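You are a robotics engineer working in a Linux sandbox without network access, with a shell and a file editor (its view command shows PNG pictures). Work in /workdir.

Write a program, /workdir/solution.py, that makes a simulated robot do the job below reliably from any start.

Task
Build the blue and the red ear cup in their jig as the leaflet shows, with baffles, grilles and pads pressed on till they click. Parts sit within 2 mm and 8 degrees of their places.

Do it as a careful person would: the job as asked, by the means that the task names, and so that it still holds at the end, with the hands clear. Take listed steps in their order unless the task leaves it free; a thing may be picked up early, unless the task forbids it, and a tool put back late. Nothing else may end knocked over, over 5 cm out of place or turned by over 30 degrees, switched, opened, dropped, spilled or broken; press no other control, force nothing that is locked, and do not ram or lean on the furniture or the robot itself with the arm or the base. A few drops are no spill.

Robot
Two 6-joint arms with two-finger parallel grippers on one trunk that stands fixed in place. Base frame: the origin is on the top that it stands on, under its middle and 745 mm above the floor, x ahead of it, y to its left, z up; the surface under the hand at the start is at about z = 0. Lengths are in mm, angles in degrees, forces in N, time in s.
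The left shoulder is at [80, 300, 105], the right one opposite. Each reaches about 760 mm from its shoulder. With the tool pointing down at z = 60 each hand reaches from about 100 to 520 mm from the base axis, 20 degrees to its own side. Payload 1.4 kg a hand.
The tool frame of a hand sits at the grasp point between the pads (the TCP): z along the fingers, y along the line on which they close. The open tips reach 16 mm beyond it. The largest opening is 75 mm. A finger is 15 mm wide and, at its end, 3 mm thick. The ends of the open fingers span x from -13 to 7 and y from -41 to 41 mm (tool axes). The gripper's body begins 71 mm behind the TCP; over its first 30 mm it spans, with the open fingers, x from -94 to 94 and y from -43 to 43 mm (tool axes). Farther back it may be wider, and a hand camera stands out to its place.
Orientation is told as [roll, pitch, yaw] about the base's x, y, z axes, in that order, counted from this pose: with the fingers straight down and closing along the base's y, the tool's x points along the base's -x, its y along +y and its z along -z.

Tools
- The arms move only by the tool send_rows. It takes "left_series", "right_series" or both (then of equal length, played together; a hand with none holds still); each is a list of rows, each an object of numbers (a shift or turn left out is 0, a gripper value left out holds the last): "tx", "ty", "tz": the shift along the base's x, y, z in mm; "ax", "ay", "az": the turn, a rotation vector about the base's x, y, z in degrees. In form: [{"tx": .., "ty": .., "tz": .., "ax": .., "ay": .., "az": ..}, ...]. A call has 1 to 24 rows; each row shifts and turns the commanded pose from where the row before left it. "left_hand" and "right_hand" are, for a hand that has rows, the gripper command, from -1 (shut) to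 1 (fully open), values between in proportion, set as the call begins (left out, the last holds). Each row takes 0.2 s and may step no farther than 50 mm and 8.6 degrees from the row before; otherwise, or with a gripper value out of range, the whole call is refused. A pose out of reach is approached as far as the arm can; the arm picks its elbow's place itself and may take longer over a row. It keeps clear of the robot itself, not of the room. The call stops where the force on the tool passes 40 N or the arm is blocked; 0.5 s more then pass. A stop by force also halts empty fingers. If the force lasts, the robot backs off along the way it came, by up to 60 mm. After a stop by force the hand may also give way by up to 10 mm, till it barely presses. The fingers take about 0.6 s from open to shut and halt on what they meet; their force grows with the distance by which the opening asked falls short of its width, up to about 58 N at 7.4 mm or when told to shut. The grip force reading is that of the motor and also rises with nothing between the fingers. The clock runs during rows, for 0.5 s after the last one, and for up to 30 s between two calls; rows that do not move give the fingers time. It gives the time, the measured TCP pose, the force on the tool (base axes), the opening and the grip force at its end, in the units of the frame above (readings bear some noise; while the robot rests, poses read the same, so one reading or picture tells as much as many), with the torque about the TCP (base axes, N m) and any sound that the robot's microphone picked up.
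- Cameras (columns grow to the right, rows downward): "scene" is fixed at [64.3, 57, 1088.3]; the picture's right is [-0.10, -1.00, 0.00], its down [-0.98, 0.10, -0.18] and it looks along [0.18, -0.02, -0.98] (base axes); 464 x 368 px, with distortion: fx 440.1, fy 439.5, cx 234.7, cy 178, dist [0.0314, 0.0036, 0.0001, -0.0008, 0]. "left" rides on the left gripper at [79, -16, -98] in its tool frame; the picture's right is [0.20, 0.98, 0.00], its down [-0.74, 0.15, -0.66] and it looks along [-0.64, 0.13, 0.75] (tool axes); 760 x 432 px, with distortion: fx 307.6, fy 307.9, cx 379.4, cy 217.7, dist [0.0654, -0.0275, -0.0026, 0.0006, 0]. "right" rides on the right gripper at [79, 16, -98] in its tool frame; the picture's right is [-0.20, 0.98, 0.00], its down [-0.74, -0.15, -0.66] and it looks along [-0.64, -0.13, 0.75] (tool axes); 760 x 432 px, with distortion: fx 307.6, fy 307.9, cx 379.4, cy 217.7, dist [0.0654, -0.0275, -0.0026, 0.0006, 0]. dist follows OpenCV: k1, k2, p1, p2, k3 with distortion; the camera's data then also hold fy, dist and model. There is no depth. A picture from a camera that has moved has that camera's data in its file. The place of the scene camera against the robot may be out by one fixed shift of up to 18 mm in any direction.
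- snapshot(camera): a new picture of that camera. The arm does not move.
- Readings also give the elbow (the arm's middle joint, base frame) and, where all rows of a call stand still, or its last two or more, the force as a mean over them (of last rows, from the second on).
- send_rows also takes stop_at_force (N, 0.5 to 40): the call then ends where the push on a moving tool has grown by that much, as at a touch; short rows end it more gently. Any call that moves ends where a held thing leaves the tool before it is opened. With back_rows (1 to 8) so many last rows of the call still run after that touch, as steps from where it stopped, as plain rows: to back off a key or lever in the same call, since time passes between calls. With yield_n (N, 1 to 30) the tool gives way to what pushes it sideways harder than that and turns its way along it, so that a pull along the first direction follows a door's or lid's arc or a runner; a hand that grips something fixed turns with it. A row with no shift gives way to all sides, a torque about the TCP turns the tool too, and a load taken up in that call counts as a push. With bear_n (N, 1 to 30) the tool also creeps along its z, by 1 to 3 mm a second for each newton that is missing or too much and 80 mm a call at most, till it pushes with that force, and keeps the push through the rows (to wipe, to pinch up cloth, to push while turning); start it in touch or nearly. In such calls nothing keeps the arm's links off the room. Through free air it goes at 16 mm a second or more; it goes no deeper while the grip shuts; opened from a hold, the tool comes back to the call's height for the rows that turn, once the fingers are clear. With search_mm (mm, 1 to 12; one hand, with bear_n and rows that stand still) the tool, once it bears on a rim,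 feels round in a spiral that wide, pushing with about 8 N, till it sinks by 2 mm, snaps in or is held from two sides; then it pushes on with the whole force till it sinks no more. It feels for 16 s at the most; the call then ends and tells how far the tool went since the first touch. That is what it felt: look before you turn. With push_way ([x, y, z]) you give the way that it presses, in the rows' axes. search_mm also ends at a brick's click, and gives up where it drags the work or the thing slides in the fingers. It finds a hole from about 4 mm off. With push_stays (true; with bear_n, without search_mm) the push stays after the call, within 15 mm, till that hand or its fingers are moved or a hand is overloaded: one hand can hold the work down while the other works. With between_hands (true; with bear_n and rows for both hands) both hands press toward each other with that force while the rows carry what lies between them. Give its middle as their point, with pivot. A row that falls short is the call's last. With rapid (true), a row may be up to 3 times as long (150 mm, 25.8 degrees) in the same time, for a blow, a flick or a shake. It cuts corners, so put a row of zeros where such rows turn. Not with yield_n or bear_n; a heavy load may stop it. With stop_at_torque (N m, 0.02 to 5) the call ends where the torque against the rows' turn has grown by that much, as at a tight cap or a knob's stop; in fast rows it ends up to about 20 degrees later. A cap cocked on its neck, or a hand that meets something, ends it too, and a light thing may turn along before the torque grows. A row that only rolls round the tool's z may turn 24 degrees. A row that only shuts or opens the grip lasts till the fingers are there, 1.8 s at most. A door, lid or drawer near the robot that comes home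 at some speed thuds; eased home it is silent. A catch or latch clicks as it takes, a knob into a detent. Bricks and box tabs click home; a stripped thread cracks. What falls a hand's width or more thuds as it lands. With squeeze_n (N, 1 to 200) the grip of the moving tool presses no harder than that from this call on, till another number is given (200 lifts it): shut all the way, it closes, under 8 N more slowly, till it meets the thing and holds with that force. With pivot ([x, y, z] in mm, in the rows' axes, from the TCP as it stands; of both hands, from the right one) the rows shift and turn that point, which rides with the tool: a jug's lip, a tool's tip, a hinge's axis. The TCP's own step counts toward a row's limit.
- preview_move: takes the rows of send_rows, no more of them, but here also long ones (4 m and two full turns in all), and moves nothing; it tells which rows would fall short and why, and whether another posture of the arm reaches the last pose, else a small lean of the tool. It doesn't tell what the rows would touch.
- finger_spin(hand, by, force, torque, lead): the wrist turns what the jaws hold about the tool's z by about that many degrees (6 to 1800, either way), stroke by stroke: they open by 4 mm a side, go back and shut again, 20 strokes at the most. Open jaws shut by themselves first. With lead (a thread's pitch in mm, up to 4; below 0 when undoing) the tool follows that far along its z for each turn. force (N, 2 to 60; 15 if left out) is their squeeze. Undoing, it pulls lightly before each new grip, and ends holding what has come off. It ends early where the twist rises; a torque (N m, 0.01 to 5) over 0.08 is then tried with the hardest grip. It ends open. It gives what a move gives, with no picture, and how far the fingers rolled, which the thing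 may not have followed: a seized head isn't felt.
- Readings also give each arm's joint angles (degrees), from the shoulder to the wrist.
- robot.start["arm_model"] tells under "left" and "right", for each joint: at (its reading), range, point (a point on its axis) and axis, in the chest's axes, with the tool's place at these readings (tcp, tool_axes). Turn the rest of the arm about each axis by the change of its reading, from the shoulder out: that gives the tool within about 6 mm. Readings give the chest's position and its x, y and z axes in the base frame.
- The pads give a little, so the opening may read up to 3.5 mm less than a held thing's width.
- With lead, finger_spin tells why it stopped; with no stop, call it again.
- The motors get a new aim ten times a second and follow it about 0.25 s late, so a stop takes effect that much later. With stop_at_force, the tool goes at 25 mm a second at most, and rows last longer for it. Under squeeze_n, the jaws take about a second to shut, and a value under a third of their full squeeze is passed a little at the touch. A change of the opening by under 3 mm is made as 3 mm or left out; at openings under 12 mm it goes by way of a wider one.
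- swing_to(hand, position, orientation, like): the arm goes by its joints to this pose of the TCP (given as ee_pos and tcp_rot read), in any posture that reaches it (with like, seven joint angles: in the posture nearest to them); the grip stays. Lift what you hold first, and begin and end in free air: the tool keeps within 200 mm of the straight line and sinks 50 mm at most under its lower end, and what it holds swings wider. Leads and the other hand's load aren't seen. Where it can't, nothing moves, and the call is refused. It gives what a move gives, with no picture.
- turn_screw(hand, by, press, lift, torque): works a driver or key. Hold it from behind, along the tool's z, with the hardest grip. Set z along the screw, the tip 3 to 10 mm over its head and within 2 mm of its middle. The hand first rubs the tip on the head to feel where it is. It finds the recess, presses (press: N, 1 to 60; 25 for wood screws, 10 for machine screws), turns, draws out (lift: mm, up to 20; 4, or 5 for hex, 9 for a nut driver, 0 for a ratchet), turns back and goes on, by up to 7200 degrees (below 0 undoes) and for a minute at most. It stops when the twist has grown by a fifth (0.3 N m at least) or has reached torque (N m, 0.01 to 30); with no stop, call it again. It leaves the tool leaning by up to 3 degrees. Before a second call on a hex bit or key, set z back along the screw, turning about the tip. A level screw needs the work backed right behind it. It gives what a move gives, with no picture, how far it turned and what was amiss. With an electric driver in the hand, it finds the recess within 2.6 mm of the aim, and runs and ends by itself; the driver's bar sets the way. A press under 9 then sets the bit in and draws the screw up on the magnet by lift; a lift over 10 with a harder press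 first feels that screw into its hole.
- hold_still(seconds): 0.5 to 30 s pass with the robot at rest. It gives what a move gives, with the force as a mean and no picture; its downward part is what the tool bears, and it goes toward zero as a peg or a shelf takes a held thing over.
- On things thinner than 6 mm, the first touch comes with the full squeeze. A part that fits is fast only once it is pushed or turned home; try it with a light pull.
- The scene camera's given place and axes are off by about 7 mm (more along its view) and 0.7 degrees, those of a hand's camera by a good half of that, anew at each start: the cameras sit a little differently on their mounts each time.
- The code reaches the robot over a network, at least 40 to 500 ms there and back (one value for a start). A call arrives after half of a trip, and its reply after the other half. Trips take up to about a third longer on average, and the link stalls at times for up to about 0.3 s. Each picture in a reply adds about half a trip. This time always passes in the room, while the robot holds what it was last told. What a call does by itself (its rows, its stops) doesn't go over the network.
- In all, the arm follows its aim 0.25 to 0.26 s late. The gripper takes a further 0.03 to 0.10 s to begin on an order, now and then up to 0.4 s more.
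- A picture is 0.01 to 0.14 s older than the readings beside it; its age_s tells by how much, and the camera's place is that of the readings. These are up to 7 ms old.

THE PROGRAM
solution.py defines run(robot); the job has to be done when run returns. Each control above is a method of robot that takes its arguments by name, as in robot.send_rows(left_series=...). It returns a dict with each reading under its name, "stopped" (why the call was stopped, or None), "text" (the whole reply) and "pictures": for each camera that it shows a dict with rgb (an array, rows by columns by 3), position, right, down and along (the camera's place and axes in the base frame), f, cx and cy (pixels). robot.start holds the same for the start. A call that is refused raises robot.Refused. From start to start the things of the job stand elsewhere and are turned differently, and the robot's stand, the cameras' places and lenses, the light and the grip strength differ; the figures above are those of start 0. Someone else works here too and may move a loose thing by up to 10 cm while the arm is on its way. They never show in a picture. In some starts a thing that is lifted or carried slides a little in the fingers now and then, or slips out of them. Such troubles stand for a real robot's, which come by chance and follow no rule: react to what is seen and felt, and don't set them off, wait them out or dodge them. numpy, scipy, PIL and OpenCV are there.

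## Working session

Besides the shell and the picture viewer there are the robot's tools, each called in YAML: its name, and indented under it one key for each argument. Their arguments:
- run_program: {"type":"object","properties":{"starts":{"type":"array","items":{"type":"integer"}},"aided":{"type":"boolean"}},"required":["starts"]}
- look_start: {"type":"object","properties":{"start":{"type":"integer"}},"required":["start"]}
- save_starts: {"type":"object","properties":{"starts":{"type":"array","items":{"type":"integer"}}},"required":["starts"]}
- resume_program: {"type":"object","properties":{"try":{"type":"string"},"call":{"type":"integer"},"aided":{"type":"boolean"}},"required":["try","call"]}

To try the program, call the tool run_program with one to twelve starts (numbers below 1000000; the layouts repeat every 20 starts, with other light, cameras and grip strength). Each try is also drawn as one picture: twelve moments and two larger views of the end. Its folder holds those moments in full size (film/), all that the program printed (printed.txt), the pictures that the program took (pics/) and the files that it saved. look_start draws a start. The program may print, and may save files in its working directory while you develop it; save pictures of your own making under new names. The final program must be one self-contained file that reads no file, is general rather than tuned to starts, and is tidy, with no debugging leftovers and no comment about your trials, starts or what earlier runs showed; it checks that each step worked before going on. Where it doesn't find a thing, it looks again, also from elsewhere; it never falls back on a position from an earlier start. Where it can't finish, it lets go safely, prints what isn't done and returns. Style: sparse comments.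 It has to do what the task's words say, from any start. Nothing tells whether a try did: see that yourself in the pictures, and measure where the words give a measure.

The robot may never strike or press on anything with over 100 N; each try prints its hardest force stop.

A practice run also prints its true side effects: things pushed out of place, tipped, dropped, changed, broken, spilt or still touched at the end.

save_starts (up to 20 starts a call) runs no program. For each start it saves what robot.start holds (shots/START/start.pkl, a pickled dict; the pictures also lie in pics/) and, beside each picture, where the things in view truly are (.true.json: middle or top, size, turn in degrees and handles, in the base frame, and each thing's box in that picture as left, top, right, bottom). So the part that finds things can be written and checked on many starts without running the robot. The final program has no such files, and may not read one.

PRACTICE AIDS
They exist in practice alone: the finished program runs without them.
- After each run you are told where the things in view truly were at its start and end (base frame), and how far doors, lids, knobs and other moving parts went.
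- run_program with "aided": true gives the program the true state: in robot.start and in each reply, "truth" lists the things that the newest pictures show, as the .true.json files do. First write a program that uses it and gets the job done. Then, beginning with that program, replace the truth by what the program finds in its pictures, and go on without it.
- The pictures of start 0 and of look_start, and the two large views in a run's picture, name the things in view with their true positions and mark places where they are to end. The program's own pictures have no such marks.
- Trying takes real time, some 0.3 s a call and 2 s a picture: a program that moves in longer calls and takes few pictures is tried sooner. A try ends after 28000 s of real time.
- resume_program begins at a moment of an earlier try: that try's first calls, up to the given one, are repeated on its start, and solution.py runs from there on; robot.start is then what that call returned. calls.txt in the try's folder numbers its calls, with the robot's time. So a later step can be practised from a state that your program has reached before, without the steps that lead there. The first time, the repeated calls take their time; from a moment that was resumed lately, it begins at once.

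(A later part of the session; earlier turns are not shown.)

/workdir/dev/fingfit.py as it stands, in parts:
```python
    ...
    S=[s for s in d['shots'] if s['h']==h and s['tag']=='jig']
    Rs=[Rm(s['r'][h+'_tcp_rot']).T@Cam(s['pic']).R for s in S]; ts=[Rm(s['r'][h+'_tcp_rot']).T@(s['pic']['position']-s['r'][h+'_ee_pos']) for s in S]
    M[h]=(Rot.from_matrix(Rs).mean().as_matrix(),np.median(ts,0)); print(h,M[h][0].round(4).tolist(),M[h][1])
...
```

```bash
cd /workdir
mkdir -p src; cd src; cat > a_base.py <<'E'
"""Builds the blue and the red ear cup in their jig, in the order of the leaflet."""
import cv2
import numpy as np
from scipy.ndimage import gaussian_filter1d
from scipy.spatial.transform import Rotation

X, Y, Z = np.eye(3)


class Trouble(Exception):
    """A step went wrong, but can be tried again."""


def trace(*what):  # DEV
    pass  # DEV


def unit(v):
    return v / (np.linalg.norm(v, axis=-1, keepdims=True) + 1e-12)


def turn(degrees):
    return cv2.Rodrigues(np.radians(np.asarray(degrees, float)))[0]


def turn_of(R):
    return Rotation.from_matrix(R).as_rotvec(degrees=True)


def frame(R=None, p=(0, 0, 0)):
    T = np.eye(4)
    T[:3, 3] = p
    if R is not None:
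        T[:3, :3] = R
    return T


def inverse(T):
    return frame(T[:3, :3].T, -T[:3, :3].T @ T[:3, 3])


def apply(T, points):
    return np.asarray(points) @ T[:3, :3].T + T[:3, 3]


def shifted(T, v):
    return frame(T[:3, :3], T[:3, 3] + v)


def nudged(T, step):
    """T shifted by step[:3] and turned about its own origin by step[3:]."""
    return frame(turn(step[3:]) @ T[:3, :3], T[:3, 3] + step[:3])


def step_between(A, B):
    return np.r_[B[:3, 3] - A[:3, 3], turn_of(B[:3, :3] @ A[:3, :3].T)]


def angle_between(a, b):
    return np.degrees(np.arccos(np.clip(unit(a) @ unit(b), -1, 1)))


def turn_onto(a, b):
    axis = np.cross(a, b)
    return turn(unit(axis if np.linalg.norm(axis) > 1e-9 else X) * angle_between(a, b))


def nearest_rotation(M):
    u, _, v = np.linalg.svd(np.array(M, float))
    return u @ v


def hand_axes(heading, lean=0.0):
    """Fingers down, the camera facing the heading, the tips leaning that way."""
    return turn(Z * heading) @ turn(-Y * lean) @ np.diag([-1.0, 1.0, -1.0])


def ramp(value, low, high):
    return np.clip((value - low) / (high - low), 0, 1)


def ring(radius, z=0.0, count=48):
    a = np.arange(count) * 2 * np.pi / count
    return np.c_[radius * np.cos(a), radius * np.sin(a), np.full(count, float(z))]


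def spread(corners, counts, inset=0.08):
    """Points and directions along a chain of straight edges."""
    corners = np.array(corners, float)
    points, ways = [], []
    for a, b, count in zip(corners, corners[1:], counts):
        t = inset + (1 - 2 * inset) * (np.arange(count) + 0.5) / count
        points.append(a + t[:, None] * (b - a))
        ways.append(np.tile(unit(b - a), (count, 1)))
    return np.vstack(points), np.vstack(ways)


E
cat > b_arm.py <<'E'
# ---------------------------------------------------------------- arms

JOINTS = [0, 1, 3, 4, 5, 6]
FRICTION = np.array([0.42, 1.1, 0.85, 0.58, 0.62, 0.62])
SCATTER = np.array([0.12, 0.2, 0.2, 0.12, 0.12, 0.15])
BACKLASH = np.array([0.17, 0.05, 0.01, 0.11, 0.12, 0.06])
FULL_GAP = 75.0
TIP = 16.0
# Spread of an arm's unknown errors: joint zeros, backlash, sag, tool and foot (shift, turn).
ERROR_SPREAD = np.r_[[3.0] * 6, 0.06, 0.03, 0.02, 0.05, 0.05, 0.04, 0.6, 0.6,
                     [0.8] * 3, [0.4] * 3, [1.5] * 3, 0.5, 0.5, 0.01]


class Arm:
    """One arm: its readings, its true pose as calibrated, and moves that allow for its friction."""

    def __init__(self, robot, side):
        self.robot, self.side = robot, side
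        self.sign = 1 if side == "left" else -1
        start = robot.start
        model = start["arm_model"][side]
        chest = np.array(start["chest position"]) * Z
        self.zero = np.array(model["at"])[JOINTS]
        self.limits = np.array(model["range"])[JOINTS].T
        self.pivots = np.array(model["point"])[JOINTS] + chest
        self.axes = unit(np.array(model["axis"])[JOINTS])
        self.rest = frame(nearest_rotation(np.array(model["tool_axes"]).T), model["tcp"] + chest)
        self.foot = self.pivots[0] * [1, 1, 0]
        self.given_mount = inverse(self.rest) @ camera_frame(start["pictures"][side])
        self.mount = self.given_mount.copy()
        self.errors = np.zeros(len(ERROR_SPREAD))
        self.local = np.eye(4)
        self.lead = np.array([-FRICTION, FRICTION])
        self.slack = np.zeros(6)
        self.angles = self.zero.copy()
        self.read(start)
        self.aim = self.angles.copy()
        self.grip = None

    def chain(self, angles):
        """The tool's pose, its change per degree of each joint, and the joints' places."""
        R, t = np.eye(3), np.zeros(3)
        axes, pivots = np.empty((6, 3)), np.empty((6, 3))
        for i in range(6):
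            axes[i], pivots[i] = R @ self.axes[i], R @ self.pivots[i] + t
            R = R @ turn(self.axes[i] * (angles[i] - self.zero[i]))
            t = pivots[i] - R @ self.pivots[i]
        T = frame(R, t) @ self.rest
        return T, np.vstack([np.radians(np.cross(axes, T[:3, 3] - pivots)).T, axes.T]), pivots

    def modelled(self, angles, slack, errors):
        T, _, pivots = self.chain(angles)
        reach = [np.linalg.norm((p - self.foot)[:2]) for p in (pivots[1], pivots[2], pivots[4])]
        links = angles + errors[:6] - slack * (BACKLASH + errors[6:12])
        links[1:3] += errors[12:14] * [(reach[1] + 2 * reach[2] - 800) / 800, (reach[2] - reach[1] - 300) / 300]
        T = self.chain(links)[0] @ nudged(np.eye(4), errors[14:20])
        return nudged(frame(p=self.foot), errors[20:]) @ shifted(T, -self.foot)

    def pose_at(self, angles, slack=0.0):
        return self.local @ self.modelled(angles, slack, self.errors)

    @property
    def pose(self):
        return self.pose_at(self.angles, self.slack)

    def solve(self, target, angles=None):
        """Joint angles for a true pose, and their distance from the joints' ends (below 0: out of reach)."""
        angles = (self.angles if angles is None else angles).copy()
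        weight = np.r_[1, 1, 1, 3, 3, 3]
        for _ in range(25):
            miss = step_between(self.pose_at(angles), target) * weight
            if np.abs(miss).max() < 0.03:
                return angles, min((angles - self.limits[0]).min(), (self.limits[1] - angles).min())
            J = self.chain(angles)[1] * weight[:, None]
            change = np.linalg.solve(J.T @ J + 0.01 * np.eye(6), J.T @ miss)
            angles += change * min(1, 30 / np.abs(change).max())
        return angles, -99.0

    def follow(self, angles):
        self.slack = np.clip(self.slack + (angles - self.angles) / BACKLASH, -1, 1)
        self.angles = angles

    def refine(self, angles, seen, weight):
        for _ in range(2):
            T, J, _ = self.chain(angles)
            J = J * weight[:, None]
            angles = angles + np.linalg.solve(J.T @ J + 0.3 * np.eye(6), J.T @ (step_between(T, seen) * weight))
        return angles

    def read(self, reply, path=()):
        side = self.side
        R = Rotation.from_euler("xyz", reply[side + "_tcp_rot"], degrees=True).as_matrix() @ hand_axes(0)
        angles = self.refine(np.array(reply[side + "_joint angles"])[JOINTS],
                             frame(R, reply[side + "_ee_pos"]), np.ones(6))
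        for via in path:
            self.follow(np.where(np.abs(via - angles) > 0.7, via, self.angles))
        self.follow(angles)
        self.gap = reply[side + "_finger_gap"]
        self.force = np.array(reply[side + "_contact_force"])
        self.moment = np.array(reply[side + "_moment"])

    def rows_to(self, aims):
        rows, T = [], self.chain(self.aim)[0]
        for aim in aims:
            following = self.chain(aim)[0]
            step = step_between(T, following)
            count = int(max(np.linalg.norm(step[:3]) / 49, np.linalg.norm(step[3:]) / 8.5)) + 1
            rows += [dict(zip(("tx", "ty", "tz", "ax", "ay", "az"), map(float, step / count)))] * count
            T = following
        return rows

    def send(self, aims, path=(), gap=None, **options):
        """Commands these motor aims, one row each."""
        if gap is not None:
            options[self.side + "_hand"] = float(np.clip(2 * gap / FULL_GAP - 1, -1, 1))
        before = self.angles
        reply = self.robot.send_rows(**{self.side + "_series": self.rows_to(aims)}, **options)
        upset = reply["stopped"] or "out of reach" in reply["text"]
        self.read(reply, () if upset else path)
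        self.aim = self.angles.copy() if upset else aims[-1].copy()
        trace("send", self, aims, before, reply, options)  # DEV
        return reply

    def aims_for(self, path, care=0.0):
        """Motor aims that lead each joint by its friction, so that it comes to rest on the path."""
        aims, last = [], self.angles
        way = np.zeros(6)
        for angles in path:
            way = np.where(np.abs(angles - last) > 0.02, np.sign(angles - last), way)
            lead = np.where(way > 0, self.lead[1], np.where(way < 0, self.lead[0], self.lead.mean(0)))
            aim = angles + lead + way * (BACKLASH - care * SCATTER)
            aims.append(np.clip(aim, self.limits[0] + 0.3, self.limits[1] - 0.3))
            last = angles
        return aims, way

    def learn(self, before, way):
        lead = self.aim - self.angles
        for j in np.flatnonzero(way):
            k = int(way[j] > 0)
            slid = (self.angles[j] - before[j]) * way[j] > 0.1
            if abs(lead[j] - way[j] * FRICTION[j]) < 1.5 and (slid or (lead[j] - self.lead[k, j]) * way[j] > 0):
                self.lead[k, j] += 0.4 * (lead[j] - self.lead[k, j])

    def run(self, path, gap=None, rest=0, care=0.0, free=True, **options):
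        """Follows a path of joint angles."""
        for i in range(0, len(path), 14):
            part = path[i:i + 14]
            aims, way = self.aims_for(part, care)
            aims += aims[-1:] * (rest if i + 14 >= len(path) else 0)
            before = self.angles if len(part) < 3 else part[-3]
            reply = self.send(aims, part, gap, **options)
            if reply["stopped"] or "out of reach" in reply["text"]:
                raise Trouble("the %s arm was stopped (%s)" % (self.side, reply["stopped"] or "out of reach"))
            if free:
                self.learn(before, way)
        return reply

    def line(self, target, start=None, pace=30.0):
        """Joint angles along a straight line of the tool, or None where it leaves the arm's reach."""
        angles = self.angles if start is None else start
        begin = self.pose_at(angles)
        step = step_between(begin, target)
        count = int(max(np.linalg.norm(step[:3]) / pace, np.linalg.norm(step[3:]) / 6)) + 1
        path = []
        for i in range(count):
            angles, margin = self.solve(nudged(begin, step * (i + 1) / count), angles)
            if margin < 0:
                return None
            path.append(angles)
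        return path

    def sweep(self, start, end):
        """Joint angles along an even turn of all joints."""
        fine = [self.chain(start + (end - start) * t)[0] for t in np.linspace(0, 1, 7)]
        steps = np.array([step_between(a, b) for a, b in zip(fine, fine[1:])])
        count = int(6 * max(np.linalg.norm(steps[:, :3], axis=1).max() / 38,
                            np.linalg.norm(steps[:, 3:], axis=1).max() / 7.3)) + 1
        return [start + (end - start) * (i + 1) / count for i in range(count)]

    def allowed(self, path):
        """Whether the robot would follow this path without meeting itself."""
        rows = self.rows_to(path[::-(len(path) // 12 + 1)][::-1])
        if len(rows) > 24:
            poses = [self.chain(a)[0] for a in [self.aim] + path[::-(len(path) // 22 + 1)][::-1]]
            rows = [dict(zip(rows[0], map(float, step_between(a, b)))) for a, b in zip(poses, poses[1:])]
        return "every row is in reach" in self.robot.preview_move(**{self.side + "_series": rows})["text"]

    def move(self, target, pace=30.0, **options):
        path = self.line(target, pace=pace)
        if path is None:
            raise Trouble("the %s arm does not reach that far" % self.side)
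        return self.run(path, **options)

    def settle(self, target, point=TIP * Z, across=0.5, along=0.8, tilt=1.5, tries=10):
        """Creeps till a point of the tool is where the target puts it; the wrist does the finest part."""
        tolerance = np.r_[across, across, along, tilt, tilt, 2 * tilt]
        offset = frame(p=point)
        boost = np.zeros(6)
        for attempt in range(tries + 1):
            now = self.pose @ offset
            miss = step_between(now, target @ offset) / tolerance
            worst = max(np.hypot(*miss[:2]), abs(miss[2]), np.hypot(*miss[3:5]), abs(miss[5]))
            if worst < 1 or attempt == tries:
                break
            J = self.chain(self.angles)[1]
            J[:3] += np.radians(np.cross(J[3:].T, now[:3, :3] @ point)).T
            J /= tolerance[:, None]
            options = []
            for bits in range(1, 64):
                used = [j for j in range(6) if bits >> j & 1]
                change = np.zeros(6)
                change[used] = np.linalg.lstsq(J[:, used], miss, rcond=None)[0]
                cost = np.sum((J @ change - miss) ** 2) + 0.6 * np.sum((J[:, used] * SCATTER[used]) ** 2)
                options.append((cost, bits, change))
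            change = min(options)[2]
            way, before = np.sign(change), self.angles
            lead = np.where(way > 0, self.lead[1], np.where(way < 0, self.lead[0], self.lead.mean(0)))
            boost = np.where(boost * way > 0, boost, 0)
            aim = before + change + (way - self.slack * np.abs(way)) * BACKLASH + lead - 0.6 * way * SCATTER + boost
            self.send([np.clip(aim, self.limits[0] + 0.3, self.limits[1] - 0.3)])
            self.learn(before, way)
            stuck = (self.angles - before) * way < 0.4 * np.abs(change)
            boost = np.where(stuck, boost + 0.6 * way * SCATTER, 0)
        trace("settle", self.side, attempt, (miss * tolerance).round(2))  # DEV
        return worst

    def fingers(self, gap, **options):
        """Opens or shuts the hand, the joints at ease where they stand."""
        return self.send([self.angles + self.lead.mean(0)] * 2, gap=gap, **options)

    def look(self):
        data = self.robot.snapshot(camera=self.side)["pictures"][self.side]
        self.follow(self.refine(self.angles, camera_frame(data) @ inverse(self.given_mount), np.r_[1, 1, 1, 8, 8, 8]))
        picture = Picture(data, self)
        trace("picture", picture, data)  # DEV
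        return picture


E
cat > c_pic.py <<'E'
# ---------------------------------------------------------------- pictures

# A finger's outline in the tool's frame, y counted outward from its pad.
FINGER = np.array([[6.1, 20.6, -43], [6, 7.6, -11.5], [6, 2.8, TIP], [6, 0.2, TIP], [-6.5, -0.2, TIP],
                   [-46.7, 1.8, -30]])
FINGER_ROOT = np.array([[6.1, 24, -58], [6.1, 2, -58], [-30, 24, -58], [-70, 3, -50], [-46.7, 12, -30], [-6.5, 2.8, TIP]])


def camera_frame(data):
    return frame(nearest_rotation(np.array([data["right"], data["down"], data["along"]]).T), data["position"])


def finger_points(shape, gap, side):
    return (shape + Y * (gap if gap > 0.5 else -2.2) / 2) * [1, side, 1]


class Picture:
    """A hand camera's picture with the arm's state when it was taken."""

    def __init__(self, data, arm):
        self.arm, self.raw = arm, np.ascontiguousarray(data["rgb"])
        self.focus, self.centre = np.array([data["f"], data["fy"]]), np.array([data["cx"], data["cy"]])
        self.lens = np.array(data["dist"], float)
        self.angles, self.slack, self.gap = arm.angles.copy(), arm.slack.copy(), arm.gap
        self.gains = np.ones(3, np.float32)
        self.jig_view = None
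        self.update()

    def update(self):
        self.tool = self.arm.pose_at(self.angles, self.slack)
        self.pose = self.tool @ self.arm.mount
        self.free = self.free_of_hand()

    def pixels(self, seen):
        """Pixels of points given in the camera's frame."""
        depth = np.maximum(seen[..., 2], 1e-3)
        x, y = seen[..., 0] / depth, seen[..., 1] / depth
        r = np.minimum(x * x + y * y, 2.6)
        k1, k2, p1, p2, k3 = self.lens
        g = 1 + r * (k1 + r * (k2 + r * k3))
        bent = np.stack([x * g + 2 * p1 * x * y + p2 * (r + 2 * x * x),
                         y * g + p1 * (r + 2 * y * y) + 2 * p2 * x * y], -1)
        return np.clip(bent * self.focus + self.centre, -9000, 9000)

    def project(self, points):
        return self.pixels((points - self.pose[:3, 3]) @ self.pose[:3, :3])

    def on_level(self, pixels, z):
        K = np.array([[self.focus[0], 0, self.centre[0]], [0, self.focus[1], self.centre[1]], [0, 0, 1]])
        flat = cv2.undistortPoints(np.array(pixels, float).reshape(-1, 1, 2), K, self.lens)[:, 0]
        rays = np.c_[flat, np.ones(len(flat))] @ self.pose[:3, :3].T
        return self.pose[:3, 3] + rays * ((z - self.pose[2, 3]) / np.minimum(rays[:, 2], -1e-3))[:, None]

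    def free_of_hand(self):
        mask = np.ones(self.raw.shape[:2], np.uint8)
        to_camera = inverse(self.arm.mount)
        for side in (1, -1):
            corners = finger_points(np.vstack([FINGER, FINGER_ROOT]), self.gap, side)
            for piece in (corners[[1, 2, 3, 4, 5, 11]], corners[[0, 1, 3, 5, 6, 7, 8, 9]]):
                outline = cv2.convexHull(np.int32(self.pixels(apply(to_camera, piece)) * 8))
                cv2.fillConvexPoly(mask, outline, 0, cv2.LINE_8, 3)
        mask[-90:, 60:-60] = 0
        mask[:2] = mask[-2:] = mask[:, :2] = mask[:, -2:] = 0
        return cv2.erode(mask, np.ones((5, 5), np.uint8))

    def sample(self, image, pixels, how=cv2.INTER_LINEAR):
        flat = np.float32(pixels).reshape(-1, 2)
        padded = np.zeros((-(-max(len(flat), 1) // 256) * 256, 2), np.float32)
        padded[:len(flat)] = flat
        values = cv2.remap(image, padded.reshape(-1, 256, 2), None, how)
        return values.reshape((-1,) + image.shape[2:])[:len(flat)].reshape(pixels.shape[:-1] + image.shape[2:])

    def colours(self, pixels):
        return self.sample(self.raw, pixels) * self.gains

    def shows(self, pixels):
        return self.sample(self.free, pixels, cv2.INTER_NEAREST) > 0

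    def across_edges(self, pixels, normals, reach):
        """Colours along short lines across edges, with their rates of change."""
        steps = np.arange(-reach - 2.5, reach + 2.51, 0.5)
        line = pixels[:, None] + steps[:, None] * normals[:, None]
        along = normals[:, None, ::-1] * [0.8, -0.8]
        colour = sum(np.float32(self.sample(self.raw, line + k * along, cv2.INTER_CUBIC)) for k in (-1, 0, 1))
        colour *= self.gains / 3
        return steps, colour, gaussian_filter1d(colour, 1.3, axis=1, order=1) * 2


def best_edges(steps, strength, trust=1.0):
    """Offset and strength of the best edge on each line."""
    reach = steps[-1] - 2.5
    inner = strength[:, 1:-1]
    peaks = np.zeros_like(strength)
    peaks[:, 1:-1] = inner * ((inner >= strength[:, :-2]) & (inner >= strength[:, 2:]))
    peaks = np.maximum(peaks, 0) * trust * (np.abs(steps) <= reach)
    k = np.clip(np.argmax(np.sqrt(peaks) * np.exp(-0.35 * (steps / reach) ** 2), 1), 1, len(steps) - 2)
    rows = np.arange(len(k))
    a, b, c = strength[rows, k - 1], strength[rows, k], strength[rows, k + 1]
    return steps[k] + np.clip(0.25 * (a - c) / np.minimum(a - 2 * b + c, -1e-6), -0.5, 0.5), peaks[rows, k]


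def edge_normals(project, points, ways, inward):
    """Pixels of edge points, and the unit normals there that point to the inner side."""
    pixels = project(points)
    normals = unit(project(points + 0.1 * ways) - pixels)[:, ::-1] * [-1, 1]
    side = np.sign(np.sum((project(points + 0.1 * inward) - pixels) * normals, 1))
    return pixels, normals * side[:, None]


def fit_pose(pose, misses, scale, prior, spread_of_prior):
    """Robust least squares on misses(pose), in pixels; gives the pose and its information matrix."""
    stiffness = np.diag(1 / np.asarray(spread_of_prior, float) ** 2) if np.ndim(spread_of_prior) == 1 else spread_of_prior
    for _ in range(3):
        miss = misses(pose)
        J = np.array([(misses(nudged(pose, 0.02 * e)) - miss) / 0.02 for e in np.eye(6)]).T
        weight = 1 / (1 + (miss / scale) ** 2) ** 2 / (2 * scale) ** 2
        information = J.T @ (J * weight[:, None])
        pose = nudged(pose, np.linalg.solve(information + stiffness,
                                            stiffness @ step_between(pose, prior) - J.T @ (weight * miss)))
    return pose, information


def find_camera_mount(arm, pictures):
    """Fits the camera's place on the hand to the outline of the open fingers."""
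    mean = Picture.__new__(Picture)
    mean.__dict__.update(pictures[0].__dict__, raw=np.mean([np.float32(p.raw) for p in pictures], 0))
    points, ways, inward = [], [], []
    for side in (1, -1):
        corners = finger_points(FINGER, np.median([p.gap for p in pictures]), side)
        p, w = spread(corners, (16, 12, 3, 5, 24), 0.15)
        points.append(p), ways.append(w), inward.append(corners[[1, 3, 5]].mean(0) - p)
    points, ways, inward = np.vstack(points), np.vstack(ways), np.vstack(inward)
    tool = given = inverse(arm.given_mount)
    for reach in (32, 20, 10, 5, 3, 2, 2):
        pixels, normals = edge_normals(lambda p: mean.pixels(apply(tool, p)), points, ways, inward)
        steps, colour, change = mean.across_edges(pixels, normals, reach)
        offset, strength = best_edges(steps, -change[..., 1] / (colour[..., 1] + 15))
        good = strength > 0.03
        found = pixels + offset[:, None] * normals
        tool, _ = fit_pose(tool, lambda T: np.sum((mean.pixels(apply(T, points)) - found) * normals, 1)[good],
                           reach / 3, given, [8, 8, 8, 0.25, 0.25, 0.25])
    trace("mount", arm.side, (inverse(tool) - arm.given_mount)[:3, 3].round(1), np.mean(good & (np.abs(offset) < 1)).round(2))  # DEV
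    if np.mean(good & (np.abs(offset) < 1)) < 0.6:
        raise Trouble("the %s fingers were not made out" % arm.side)
    arm.mount = inverse(tool)


E
cat > d_jig.py <<'E'
# ---------------------------------------------------------------- the jig

JIG_TOP = 8.0
JIG_HALF = np.array([49.4, 104.2])
NEST_Y = {"blue": 52.0, "red": -52.0}
NEST_OUTER, NEST_INNER, NEST_HEIGHT = 32.0, 27.7, 6.5
LABEL_X, LABEL_HALF = (-47.3, -34.1), 17.0


def jig_edges():
    """Points, directions and kinds (0 plate, 1 label, 2 and 3 a nest's outer and inner rim) of the jig's edges."""
    x, y = JIG_HALF
    pieces = [spread([(x, y, 0), (-x, y, 0), (-x, -y, 0), (x, -y, 0), (x, y, 0)], (20, 40, 20, 40), 0.04) + (0,)]
    for middle in NEST_Y.values():
        (near, far), low, high = LABEL_X, middle - LABEL_HALF, middle + LABEL_HALF
        pieces.append(spread([(near, low, 0), (far, low, 0), (far, high, 0), (near, high, 0)], (4, 10, 4), 0.15) + (1,))
        for kind, radius, way in ((2, NEST_OUTER, 1), (3, NEST_INNER, -1)):
            pieces.append((ring(radius, NEST_HEIGHT) + middle * Y, way * np.cross(Z, ring(1)), kind))
    return (np.vstack([p[0] for p in pieces]), np.vstack([p[1] for p in pieces]),
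            np.concatenate([np.full(len(p[0]), p[2]) for p in pieces]))


JIG_EDGES = jig_edges()


def spot_jig(picture):
    """A first guess at the jig's pose: a pale plate with a blue and a red label, on the green top."""
    cell = 3.0
    xs, ys = np.arange(60, 560, cell), np.arange(-400, 400, cell)
    pixels = picture.project(np.stack(np.broadcast_arrays(xs[:, None], ys, JIG_TOP), -1))
    colour, shown = picture.colours(pixels) + 4, picture.shows(pixels)
    r, g, b = np.moveaxis(colour / colour.sum(-1, keepdims=True), -1, 0)
    layers = [np.float32(layer * shown) for layer in (
        (np.ptp([r, g, b], axis=0) < 0.09) & (colour.mean(-1) > 75), g - r > 0.12, b - r > 0.22, r - g > 0.25)]
    layers[1] *= g > b
    layers[2] *= b > g
    u, v = np.meshgrid(np.arange(-26, 27) * cell, np.arange(-44, 45) * cell, indexing="ij")
    best = (0, None)
    for yaw in range(-15, 16, 3):
        x, y = apply(frame(turn(-Z * yaw)), np.stack([u, v, 0 * u], -1)).transpose(2, 0, 1)[:2]
        outside = np.maximum(np.abs(x) - JIG_HALF[0], np.abs(y) - JIG_HALF[1])
        labels = [(np.abs(x - np.mean(LABEL_X)) < 9) & (np.abs(y - middle) < 20) for middle in NEST_Y.values()]
        masks = [outside < 0, (outside > 0) & (outside < 20)] + labels
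        score = 1
        for layer, mask in zip(layers, masks):
            score = score * (0.1 + cv2.filter2D(layer, -1, np.float32(mask / mask.sum()), borderType=cv2.BORDER_CONSTANT))
        i, j = np.unravel_index(np.argmax(score), score.shape)
        if score[i, j] > best[0]:
            best = (score[i, j], frame(turn(Z * yaw), (xs[i], ys[j], JIG_TOP)))
    return best


def fit_jig(picture, guess, reaches, leeway, hidden=None):
    """The jig's pose as this picture sees it, its information matrix, and how many edge points agree."""
    points, ways, kinds = JIG_EDGES
    pose = guess
    for reach in reaches:
        pixels, normals = edge_normals(lambda p: picture.project(apply(pose, p)), points, ways, np.cross(Z, ways))
        steps, colour, change = picture.across_edges(pixels, normals, reach)
        kind = kinds[:, None]
        strength = np.where(kind == 0, change[..., ::2].mean(-1), np.where(kind == 1, -change[..., 1], change.mean(-1)))
        outer, inner = np.roll(colour, 5, 1), np.roll(colour, -5, 1)
        pale = np.where(kind == 1, outer.min(-1) / (outer.max(-1) + 1), inner.min(-1) / (inner.max(-1) + 1))
        green = ramp((outer[..., 1] - outer[..., 0]) / (outer.sum(-1) + 10), 0.0, 0.06)
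        offset, strength = best_edges(steps, strength, ramp(pale, 0.55, 0.75) * np.where(kind == 0, 0.3 + 0.7 * green, 1))
        found = pixels + offset[:, None] * normals
        shown = picture.shows(pixels) & picture.shows(found) & ((kinds < 2) | (reach < 6))
        if hidden is not None:
            shown &= ~hidden(apply(pose, points))
        good = shown & (strength > 4)
        if good.sum() < 30:
            return guess, np.zeros((6, 6)), 0, 0.0

        def misses(T):
            return np.sum((picture.project(apply(T, points[good])) - found[good]) * normals[good], 1)

        pose, information = fit_pose(pose, misses, max(reach / 3, 0.6), guess, leeway)
    agreeing = int(np.sum(np.abs(misses(pose)) < 0.6))
    return pose, information, agreeing, agreeing / shown.sum()


def calibrate(arms, pictures, jig):
    """Fits the arms' errors and the jig's place to all views of the jig; gives the jig's pose."""
    count = len(ERROR_SPREAD)
    views = [p for p in pictures if p.jig_view is not None]
    stiffness = np.diag(np.r_[np.tile(1 / ERROR_SPREAD ** 2, len(arms)), 1e-6, 1e-6, 1e-4])
    for _ in range(4):
        A = stiffness.copy()
        b = -stiffness @ np.concatenate([arm.errors for arm in arms] + [np.zeros(3)])
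        for picture in views:
            arm, (seen, information) = picture.arm, picture.jig_view

            def misses(errors):
                return step_between(jig, arm.modelled(picture.angles, picture.slack, errors) @ arm.mount @ seen)

            miss = misses(arm.errors)
            J = np.zeros((6, len(b)))
            first = count * arms.index(arm)
            J[:, first:first + count] = np.array([misses(arm.errors + 0.02 * e) - miss for e in np.eye(count)]).T / 0.02
            J[[0, 1, 5], [-3, -2, -1]] = -1
            weight = np.linalg.inv(np.linalg.inv(information + 1e-4 * np.eye(6)) + np.diag([0.1] * 3 + [0.01] * 3))
            weight /= max(1, np.sqrt(miss @ weight @ miss) / 4)
            A += J.T @ weight @ J
            b -= J.T @ weight @ miss
        change = np.linalg.solve(A, b)
        for i, arm in enumerate(arms):
            arm.errors = arm.errors + change[count * i:count * (i + 1)]
        jig = nudged(jig, np.r_[change[-3:-1], 0, 0, 0, change[-1]])
    for picture in pictures:
        picture.update()
    return jig


E
cat > e_survey.py <<'E'
# ---------------------------------------------------------------- looking round

# Places to look from, for the left arm: distance and bearing from its foot, height, the hand's turn, its lean.
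OVERVIEW = [(300, -25, 185, -10, 10), (250, -50, 175, 0, 6), (290, -35, 170, -35, 6), (330, -15, 165, -50, 8)]
ROUND = [(260, -40, 150, -85, 0), (200, -65, 150, -10, 0), (190, -25, 150, 0, 0), (190, 15, 150, 0, 0),
         (200, 55, 150, 0, 0), (270, 40, 150, 75, 0), (330, 30, 165, 0, 8), (350, 0, 165, 0, 10),
         (350, -25, 165, 20, 10), (350, -45, 165, 25, 10), (300, 5, 150, -80, 0), (300, -10, 150, 80, 0)]
PARKING = (260, 25, 150, 0, 3)
# Views of the jig for the calibration: the hand's offset along its heading, height, turn and lean.
JIG_VIEWS = [(30, 110, 0, 0), (40, 130, 50, 4), (-20, 90, 10, 22), (40, 130, -50, 4), (30, 150, -15, 18), (10, 85, 80, 0)]


class Bench:
    """The two arms and what is known about the things before them."""

    def __init__(self, robot):
        self.robot = robot
        self.arms = [Arm(robot, side) for side in ("left", "right")]
        self.jig = None
        self.pictures = []

    def other(self, arm):
        return self.arms[1 - self.arms.index(arm)]

    def station(self, arm, distance, bearing, height, twist, lean):
        way = turn(Z * bearing * arm.sign)
        return frame(way @ turn(-Y * lean) @ hand_axes(twist * arm.sign), arm.foot + way @ [distance, 0, height])

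    def swing(self, arm, target, **options):
        """Goes by the joints to a pose well above the top; False if the robot can't."""
        angles, margin = arm.solve(target, self.posture_for(arm, target))
        if margin < 1.5:
            return False
        path = arm.sweep(arm.angles, angles)
        if not arm.allowed(path):
            trace("refused", arm.side, target[:3, 3].round())  # DEV
            return False
        arm.run(path, **options)
        return True

    def posture_for(self, arm, target):
        out = target[:3, 3] - arm.foot
        bearing = np.degrees(np.arctan2(out[1], out[0]))
        heading = np.degrees(np.arctan2(-target[0, 1], target[1, 1]))
        twist = (heading - bearing + 180) % 360 - 180
        return np.array([bearing * arm.axes[0, 2], 25, 85, 65, 90, twist * np.sign(arm.axes[5, 2])])

    def park(self, arm):
        self.swing(arm, self.station(arm, *PARKING))

    def view_jig(self, picture, rough):
        """Measures the jig in a picture, for the calibration."""
        if rough:
            score, guess = spot_jig(picture)
            if score < 0.04:
                return None
            pose, information, count, share = fit_jig(picture, guess, (12, 8, 5, 3, 2, 2), [20, 20, 20, 5, 5, 5])
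        else:
            pose, information, count, share = fit_jig(picture, self.jig, (8, 5, 3, 2, 2), [5, 5, 5, 1.5, 1.5, 1.5])
        trace("jig", picture.arm.side, rough, count, round(share, 2), pose[:3, 3].round(1), turn_of(pose[:3, :3]).round(1))  # DEV
        if count < 90 or share < 0.45:
            return None
        picture.jig_view = (inverse(picture.pose) @ pose, information)
        return pose

    def get_bearings(self, arm):
        """Finds the fingers and the jig with this arm's camera and calibrates the arm."""
        taken, found = [], None
        for station in OVERVIEW:
            if self.swing(arm, self.station(arm, *station), gap=FULL_GAP, rest=2):
                taken.append(arm.look())
        find_camera_mount(arm, taken)
        for picture in taken:
            picture.update()
            pose = self.view_jig(picture, True)
            found = found if pose is None else pose
        if found is None:
            raise Trouble("the jig was not found")
        if self.jig is None:
            self.jig = frame(turn(Z * turn_of(found[:3, :3])[2]), np.r_[found[:2, 3], JIG_TOP])
        self.pictures += taken
        self.jig = calibrate(self.arms, self.pictures, self.jig)
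        out = self.jig[:3, 3] - arm.foot
        bearing = np.degrees(np.arctan2(out[1], out[0])) * arm.sign
        for ahead, height, twist, lean in JIG_VIEWS:
            place = self.jig[:3, 3] + turn(Z * (bearing + twist) * arm.sign) @ (ahead * X) - arm.foot
            distance = min(np.hypot(*place[:2]), 400)
            station = (distance, np.degrees(np.arctan2(place[1], place[0])) * arm.sign, height, twist, lean)
            if any(self.swing(arm, self.station(arm, *station[:4], lean + more), gap=0, rest=2) for more in (0, 8, 16)):
                self.pictures.append(arm.look())
                self.view_jig(self.pictures[-1], False) is None and self.view_jig(self.pictures[-1], True)
                self.jig = calibrate(self.arms, self.pictures, self.jig)

    def look_round(self, arm):
        taken = []
        for station in ROUND:
            if self.swing(arm, self.station(arm, *station), gap=0, rest=2):
                taken.append(arm.look())
        self.park(arm)
        return taken


E
cat > ../dev/devtools.py <<'E'
import numpy as np, pickle, time, glob, os, sys, types
def source(dev=True):
    s=''.join(open(f).read() for f in sorted(glob.glob('/workdir/src/[a-z]_*.py')))
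    if not dev: s=''.join(l for l in s.splitlines(True) if not l.rstrip().endswith('# DEV'))
    return s
def load():
    m=types.ModuleType('sol'); sys.modules['sol']=m
    src=source(); open('/tmp/sol_%d.py'%os.getpid(),'w').write(src)
    exec(compile(src,'/tmp/sol_%d.py'%os.getpid(),'exec'),m.__dict__); return m
class Rec:
    def __init__(s,m,robot):
        s.m=m; s.robot=robot; s.f=open('log.txt','w',buffering=1); s.t0=time.time(); s.pics=[]; s.sends=[]; m.trace=s; s.n=0; s.truth=None
        np.set_printoptions(precision=2,suppress=True,linewidth=220)
    def __call__(s,kind,*a):
        if kind=='picture':
            p,d=a; p.index=len(s.pics); s.pics.append(p); s.f.write(f'  pic {p.index} {p.arm.side}\n'); return
        if kind=='send':
            arm,aims,before,r,o=a; s.n+=1
            ex=[l for l in r['text'].split('\n') if not l.startswith(('left_','right_','chest','time_s')) and 'joints allow' not in l]
            s.truth=r.get('truth',s.truth)
            s.sends.append((arm.side,aims[-1],before,arm.angles,arm.force,arm.moment,r['time_s']))
            T=arm.pose
            s.f.write(f"    {r['time_s']:.0f}s {arm.side[0]} n{len(aims)} tip {(T[:3,3]+16*T[:3,2]).round(1)} F {arm.force} gap {arm.gap} {o if o else ''} {ex if ex else ''}\n"); return
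        s.f.write(f'[{time.time()-s.t0:.0f}] '+kind+' '+' '.join(str(x) for x in a)+'\n')
    def save(s,bench,**more):
        for a in bench.arms: a.robot=None
        r=bench.robot; bench.robot=None
        for p in s.pics:
            for k in('free','cache'): p.__dict__.pop(k,None)
        pickle.dump(dict(bench=bench,pics=s.pics,sends=s.sends,start={k:v for k,v in s.robot.start.items()},**more),open('data.pkl','wb'))
def unpickle(run):
    d=pickle.load(open(f'/workdir/runs/{run}/data.pkl','rb'))
    for p in d['pics']: p.free=p.free_of_hand()
    return d
E
cd ..; cat > solution.py <<'E'
import sys; sys.path.insert(0,'/workdir/dev')
import devtools, traceback
def run(robot):
    m=devtools.load(); rec=devtools.Rec(m,robot)
    b=m.Bench(robot)
    try:
        b.park(b.arms[1])
        for arm in b.arms:
            b.get_bearings(arm)
            b.pictures+=b.look_round(arm)
            rec('errors',arm.errors,b.jig[:3,3],m.turn_of(b.jig[:3,:3]))
    except Exception: rec('EXC',traceback.format_exc())
    rec.save(b)
E
df -h /workdir | tail -1; du -sh runs
```

```text
/dev/vda        252G  1.9G   80G   3% /
425M	runs
```

run_program:
  starts: [0]

```text
start 0: the program ran to its end; ended at 165 s after 142 calls; force stops 0; side effects: none; picture: runs/011_start0/film.png
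truly, at the start (base frame, mm): cup shell middle [413.0, 142.0, 18.0], turned -28.0 degrees; lamp lens middle [306.0, -36.0, 13.0], turned -8.0 degrees; round lamp board middle [463.0, 285.0, 7.0], turned 18.0 degrees; speaker driver middle [220.0, 249.0, 6.0], turned 97.0 degrees; cup shell middle [524.0, -395.0, 12.0], turned 29.0 degrees; lamp lens middle [448.0, -256.0, 8.0], turned 19.0 degrees; round lamp board middle [423.0, -203.0, 13.0], turned -57.0 degrees; speaker driver middle [431.0, -46.0, 6.0], turned -120.0 degrees; baffle ring middle [399.0, 310.0, 18.0], turned -90.0 degrees; speaker grille middle [328.0, 250.0, 11.0], turned -102.0 degrees; ear pad middle [445.0, 28.0, 8.0], turned -92.0 degrees; baffle ring middle [399.0, -380.0, 18.0], turned -90.0 degrees; speaker grille middle [373.0, -276.0, 10.0], turned -75.0 degrees; ear pad middle [420.0, -128.0, 8.0], turned 64.0 degrees; small pad carton middle [657.0, 445.0, 50.0], turned -92.0 degrees; small driver carton middle [657.0, -505.0, 50.0], turned -95.0 degrees
truly, at the end (base frame, mm): cup shell middle [413.0, 142.0, 18.0], turned -28.0 degrees; lamp lens middle [306.0, -36.0, 13.0], turned -8.0 degrees; round lamp board middle [463.0, 285.0, 7.0], turned 18.0 degrees; speaker driver middle [220.0, 249.0, 6.0], turned 97.0 degrees; cup shell middle [524.0, -395.0, 12.0], turned 29.0 degrees; lamp lens middle [448.0, -256.0, 8.0], turned 19.0 degrees; round lamp board middle [423.0, -203.0, 13.0], turned -57.0 degrees; speaker driver middle [431.0, -46.0, 6.0], turned -120.0 degrees; baffle ring middle [399.0, 310.0, 18.0], turned -90.0 degrees; speaker grille middle [328.0, 250.0, 11.0], turned -102.0 degrees; ear pad middle [445.0, 28.0, 8.0], turned -92.0 degrees; baffle ring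 middle [399.0, -380.0, 18.0], turned -90.0 degrees; speaker grille middle [373.0, -276.0, 10.0], turned -75.0 degrees; ear pad middle [420.0, -128.0, 8.0], turned 64.0 degrees; small pad carton middle [657.0, 445.0, 50.0], turned -92.0 degrees; small driver carton middle [657.0, -505.0, 50.0], turned -95.0 degrees
```

```bash
cd /workdir/runs/011_start0; grep -v "^  " log.txt | cut -c1-250; grep -c "^  pic" log.txt; tail -5 log.txt | cut -c1-200; du -sh .
```

```text
[6] mount left [ 5.1 -0.4 -1.3] 1.0
[7] jig left True 305 0.88 [314.4 -55.4  18.3] [-2.8 -4.6  0.6]
[7] jig left True 238 0.87 [313.5 -50.5  11.6] [-2.1 -4.4  0.7]
[9] jig left False 231 0.85 [276.2 -35.8  15.2] [-0.7 -0.3  2.2]
[11] jig left False 233 0.91 [277.4 -38.3   9.2] [ 0.3 -0.1  0.2]
[13] jig left False 306 0.96 [278.3 -41.3  10.6] [-0.4 -0.3  0.4]
[15] jig left False 176 0.8 [274.7 -39.5   6. ] [-0.5  0.4  0.7]
[17] jig left False 156 0.87 [278.  -34.5   7.9] [-0.4  0.1  1.5]
[20] jig left False 276 0.95 [275.8 -31.6   6.8] [ 0.6 -0.1  1.6]
[43] errors [-0.41  0.59  1.69  4.44 -0.83 -0.12 -0.02 -0.    0.05  0.01 -0.05 -0.01  0.2   1.45  0.57  0.17 -1.52 -0.18 -0.1  -0.03  0.    0.   -1.16  0.29 -1.38  0.  ] [274.53 -36.46   8.  ] [0. 0. 1.]
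[49] mount right [-6.3 -5.6  3.1] 1.0
[50] jig right True 334 0.97 [297.3 -48.5   1.2] [-2.   1.8  0.6]
[50] jig right True 249 0.87 [293.7 -47.4   2.4] [-1.9  2.5  0.6]
[50] jig right True 288 0.88 [289.1 -42.2   3.9] [-1.2  3.3  0.8]
[52] jig right False 187 0.93 [292.1 -23.7  10.4] [0.2 0.2 3.6]
[55] jig right False 144 0.85 [288.7 -21.9   8.2] [0.1 0.5 3.8]
[57] jig right False 254 0.87 [289.6 -20.4   8.3] [ 0.1 -0.1  3.9]
[59] jig right False 158 0.91 [290.3 -20.7   7. ] [0.4 0.  3.6]
[62] jig right False 102 0.94 [290.6 -21.9   8.7] [ 0.1 -0.1  3.7]
[65] jig right False 198 0.84 [289.4 -21.9   7.7] [-0.1  0.2  3.5]
[91] errors [ 3.32  0.09 -0.32 -2.26 -0.72  0.44 -0.04  0.01  0.01 -0.05 -0.03 -0.    0.16  0.83  0.08  0.33 -0.84  0.22 -0.17 -0.05 -0.14 -3.68  0.44 -0.43 -0.63  0.  ] [289.76 -21.71   8.  ] [0.   0.   3.67]
44
    160s r n14 tip [ 332.2 -268.2  134.6] F [5.6 0.5 2.8] gap 0.0 {'right_hand': -1.0} 
    162s r n8 tip [ 356.4 -247.5  133.6] F [ 6.4 -0.5  2.3] gap 0.0 {'right_hand': -1.0} 
  pic 43 right
    165s r n7 tip [ 297.7 -408.4  133. ] F [ 5.7 -2.2  3.9] gap 0.0  
[91] errors [ 3.32  0.09 -0.32 -2.26 -0.72  0.44 -0.04  0.01  0.01 -0.05 -0.03 -0.    0.16  0.83  0.08  0.33 -0.84  0.22 -0.17 -0.05 -0.14 -3.68  0.44 -0.43 -0.63  0.  ] [289.76 -21.71   8.  ] [0.   0
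68M	.
```

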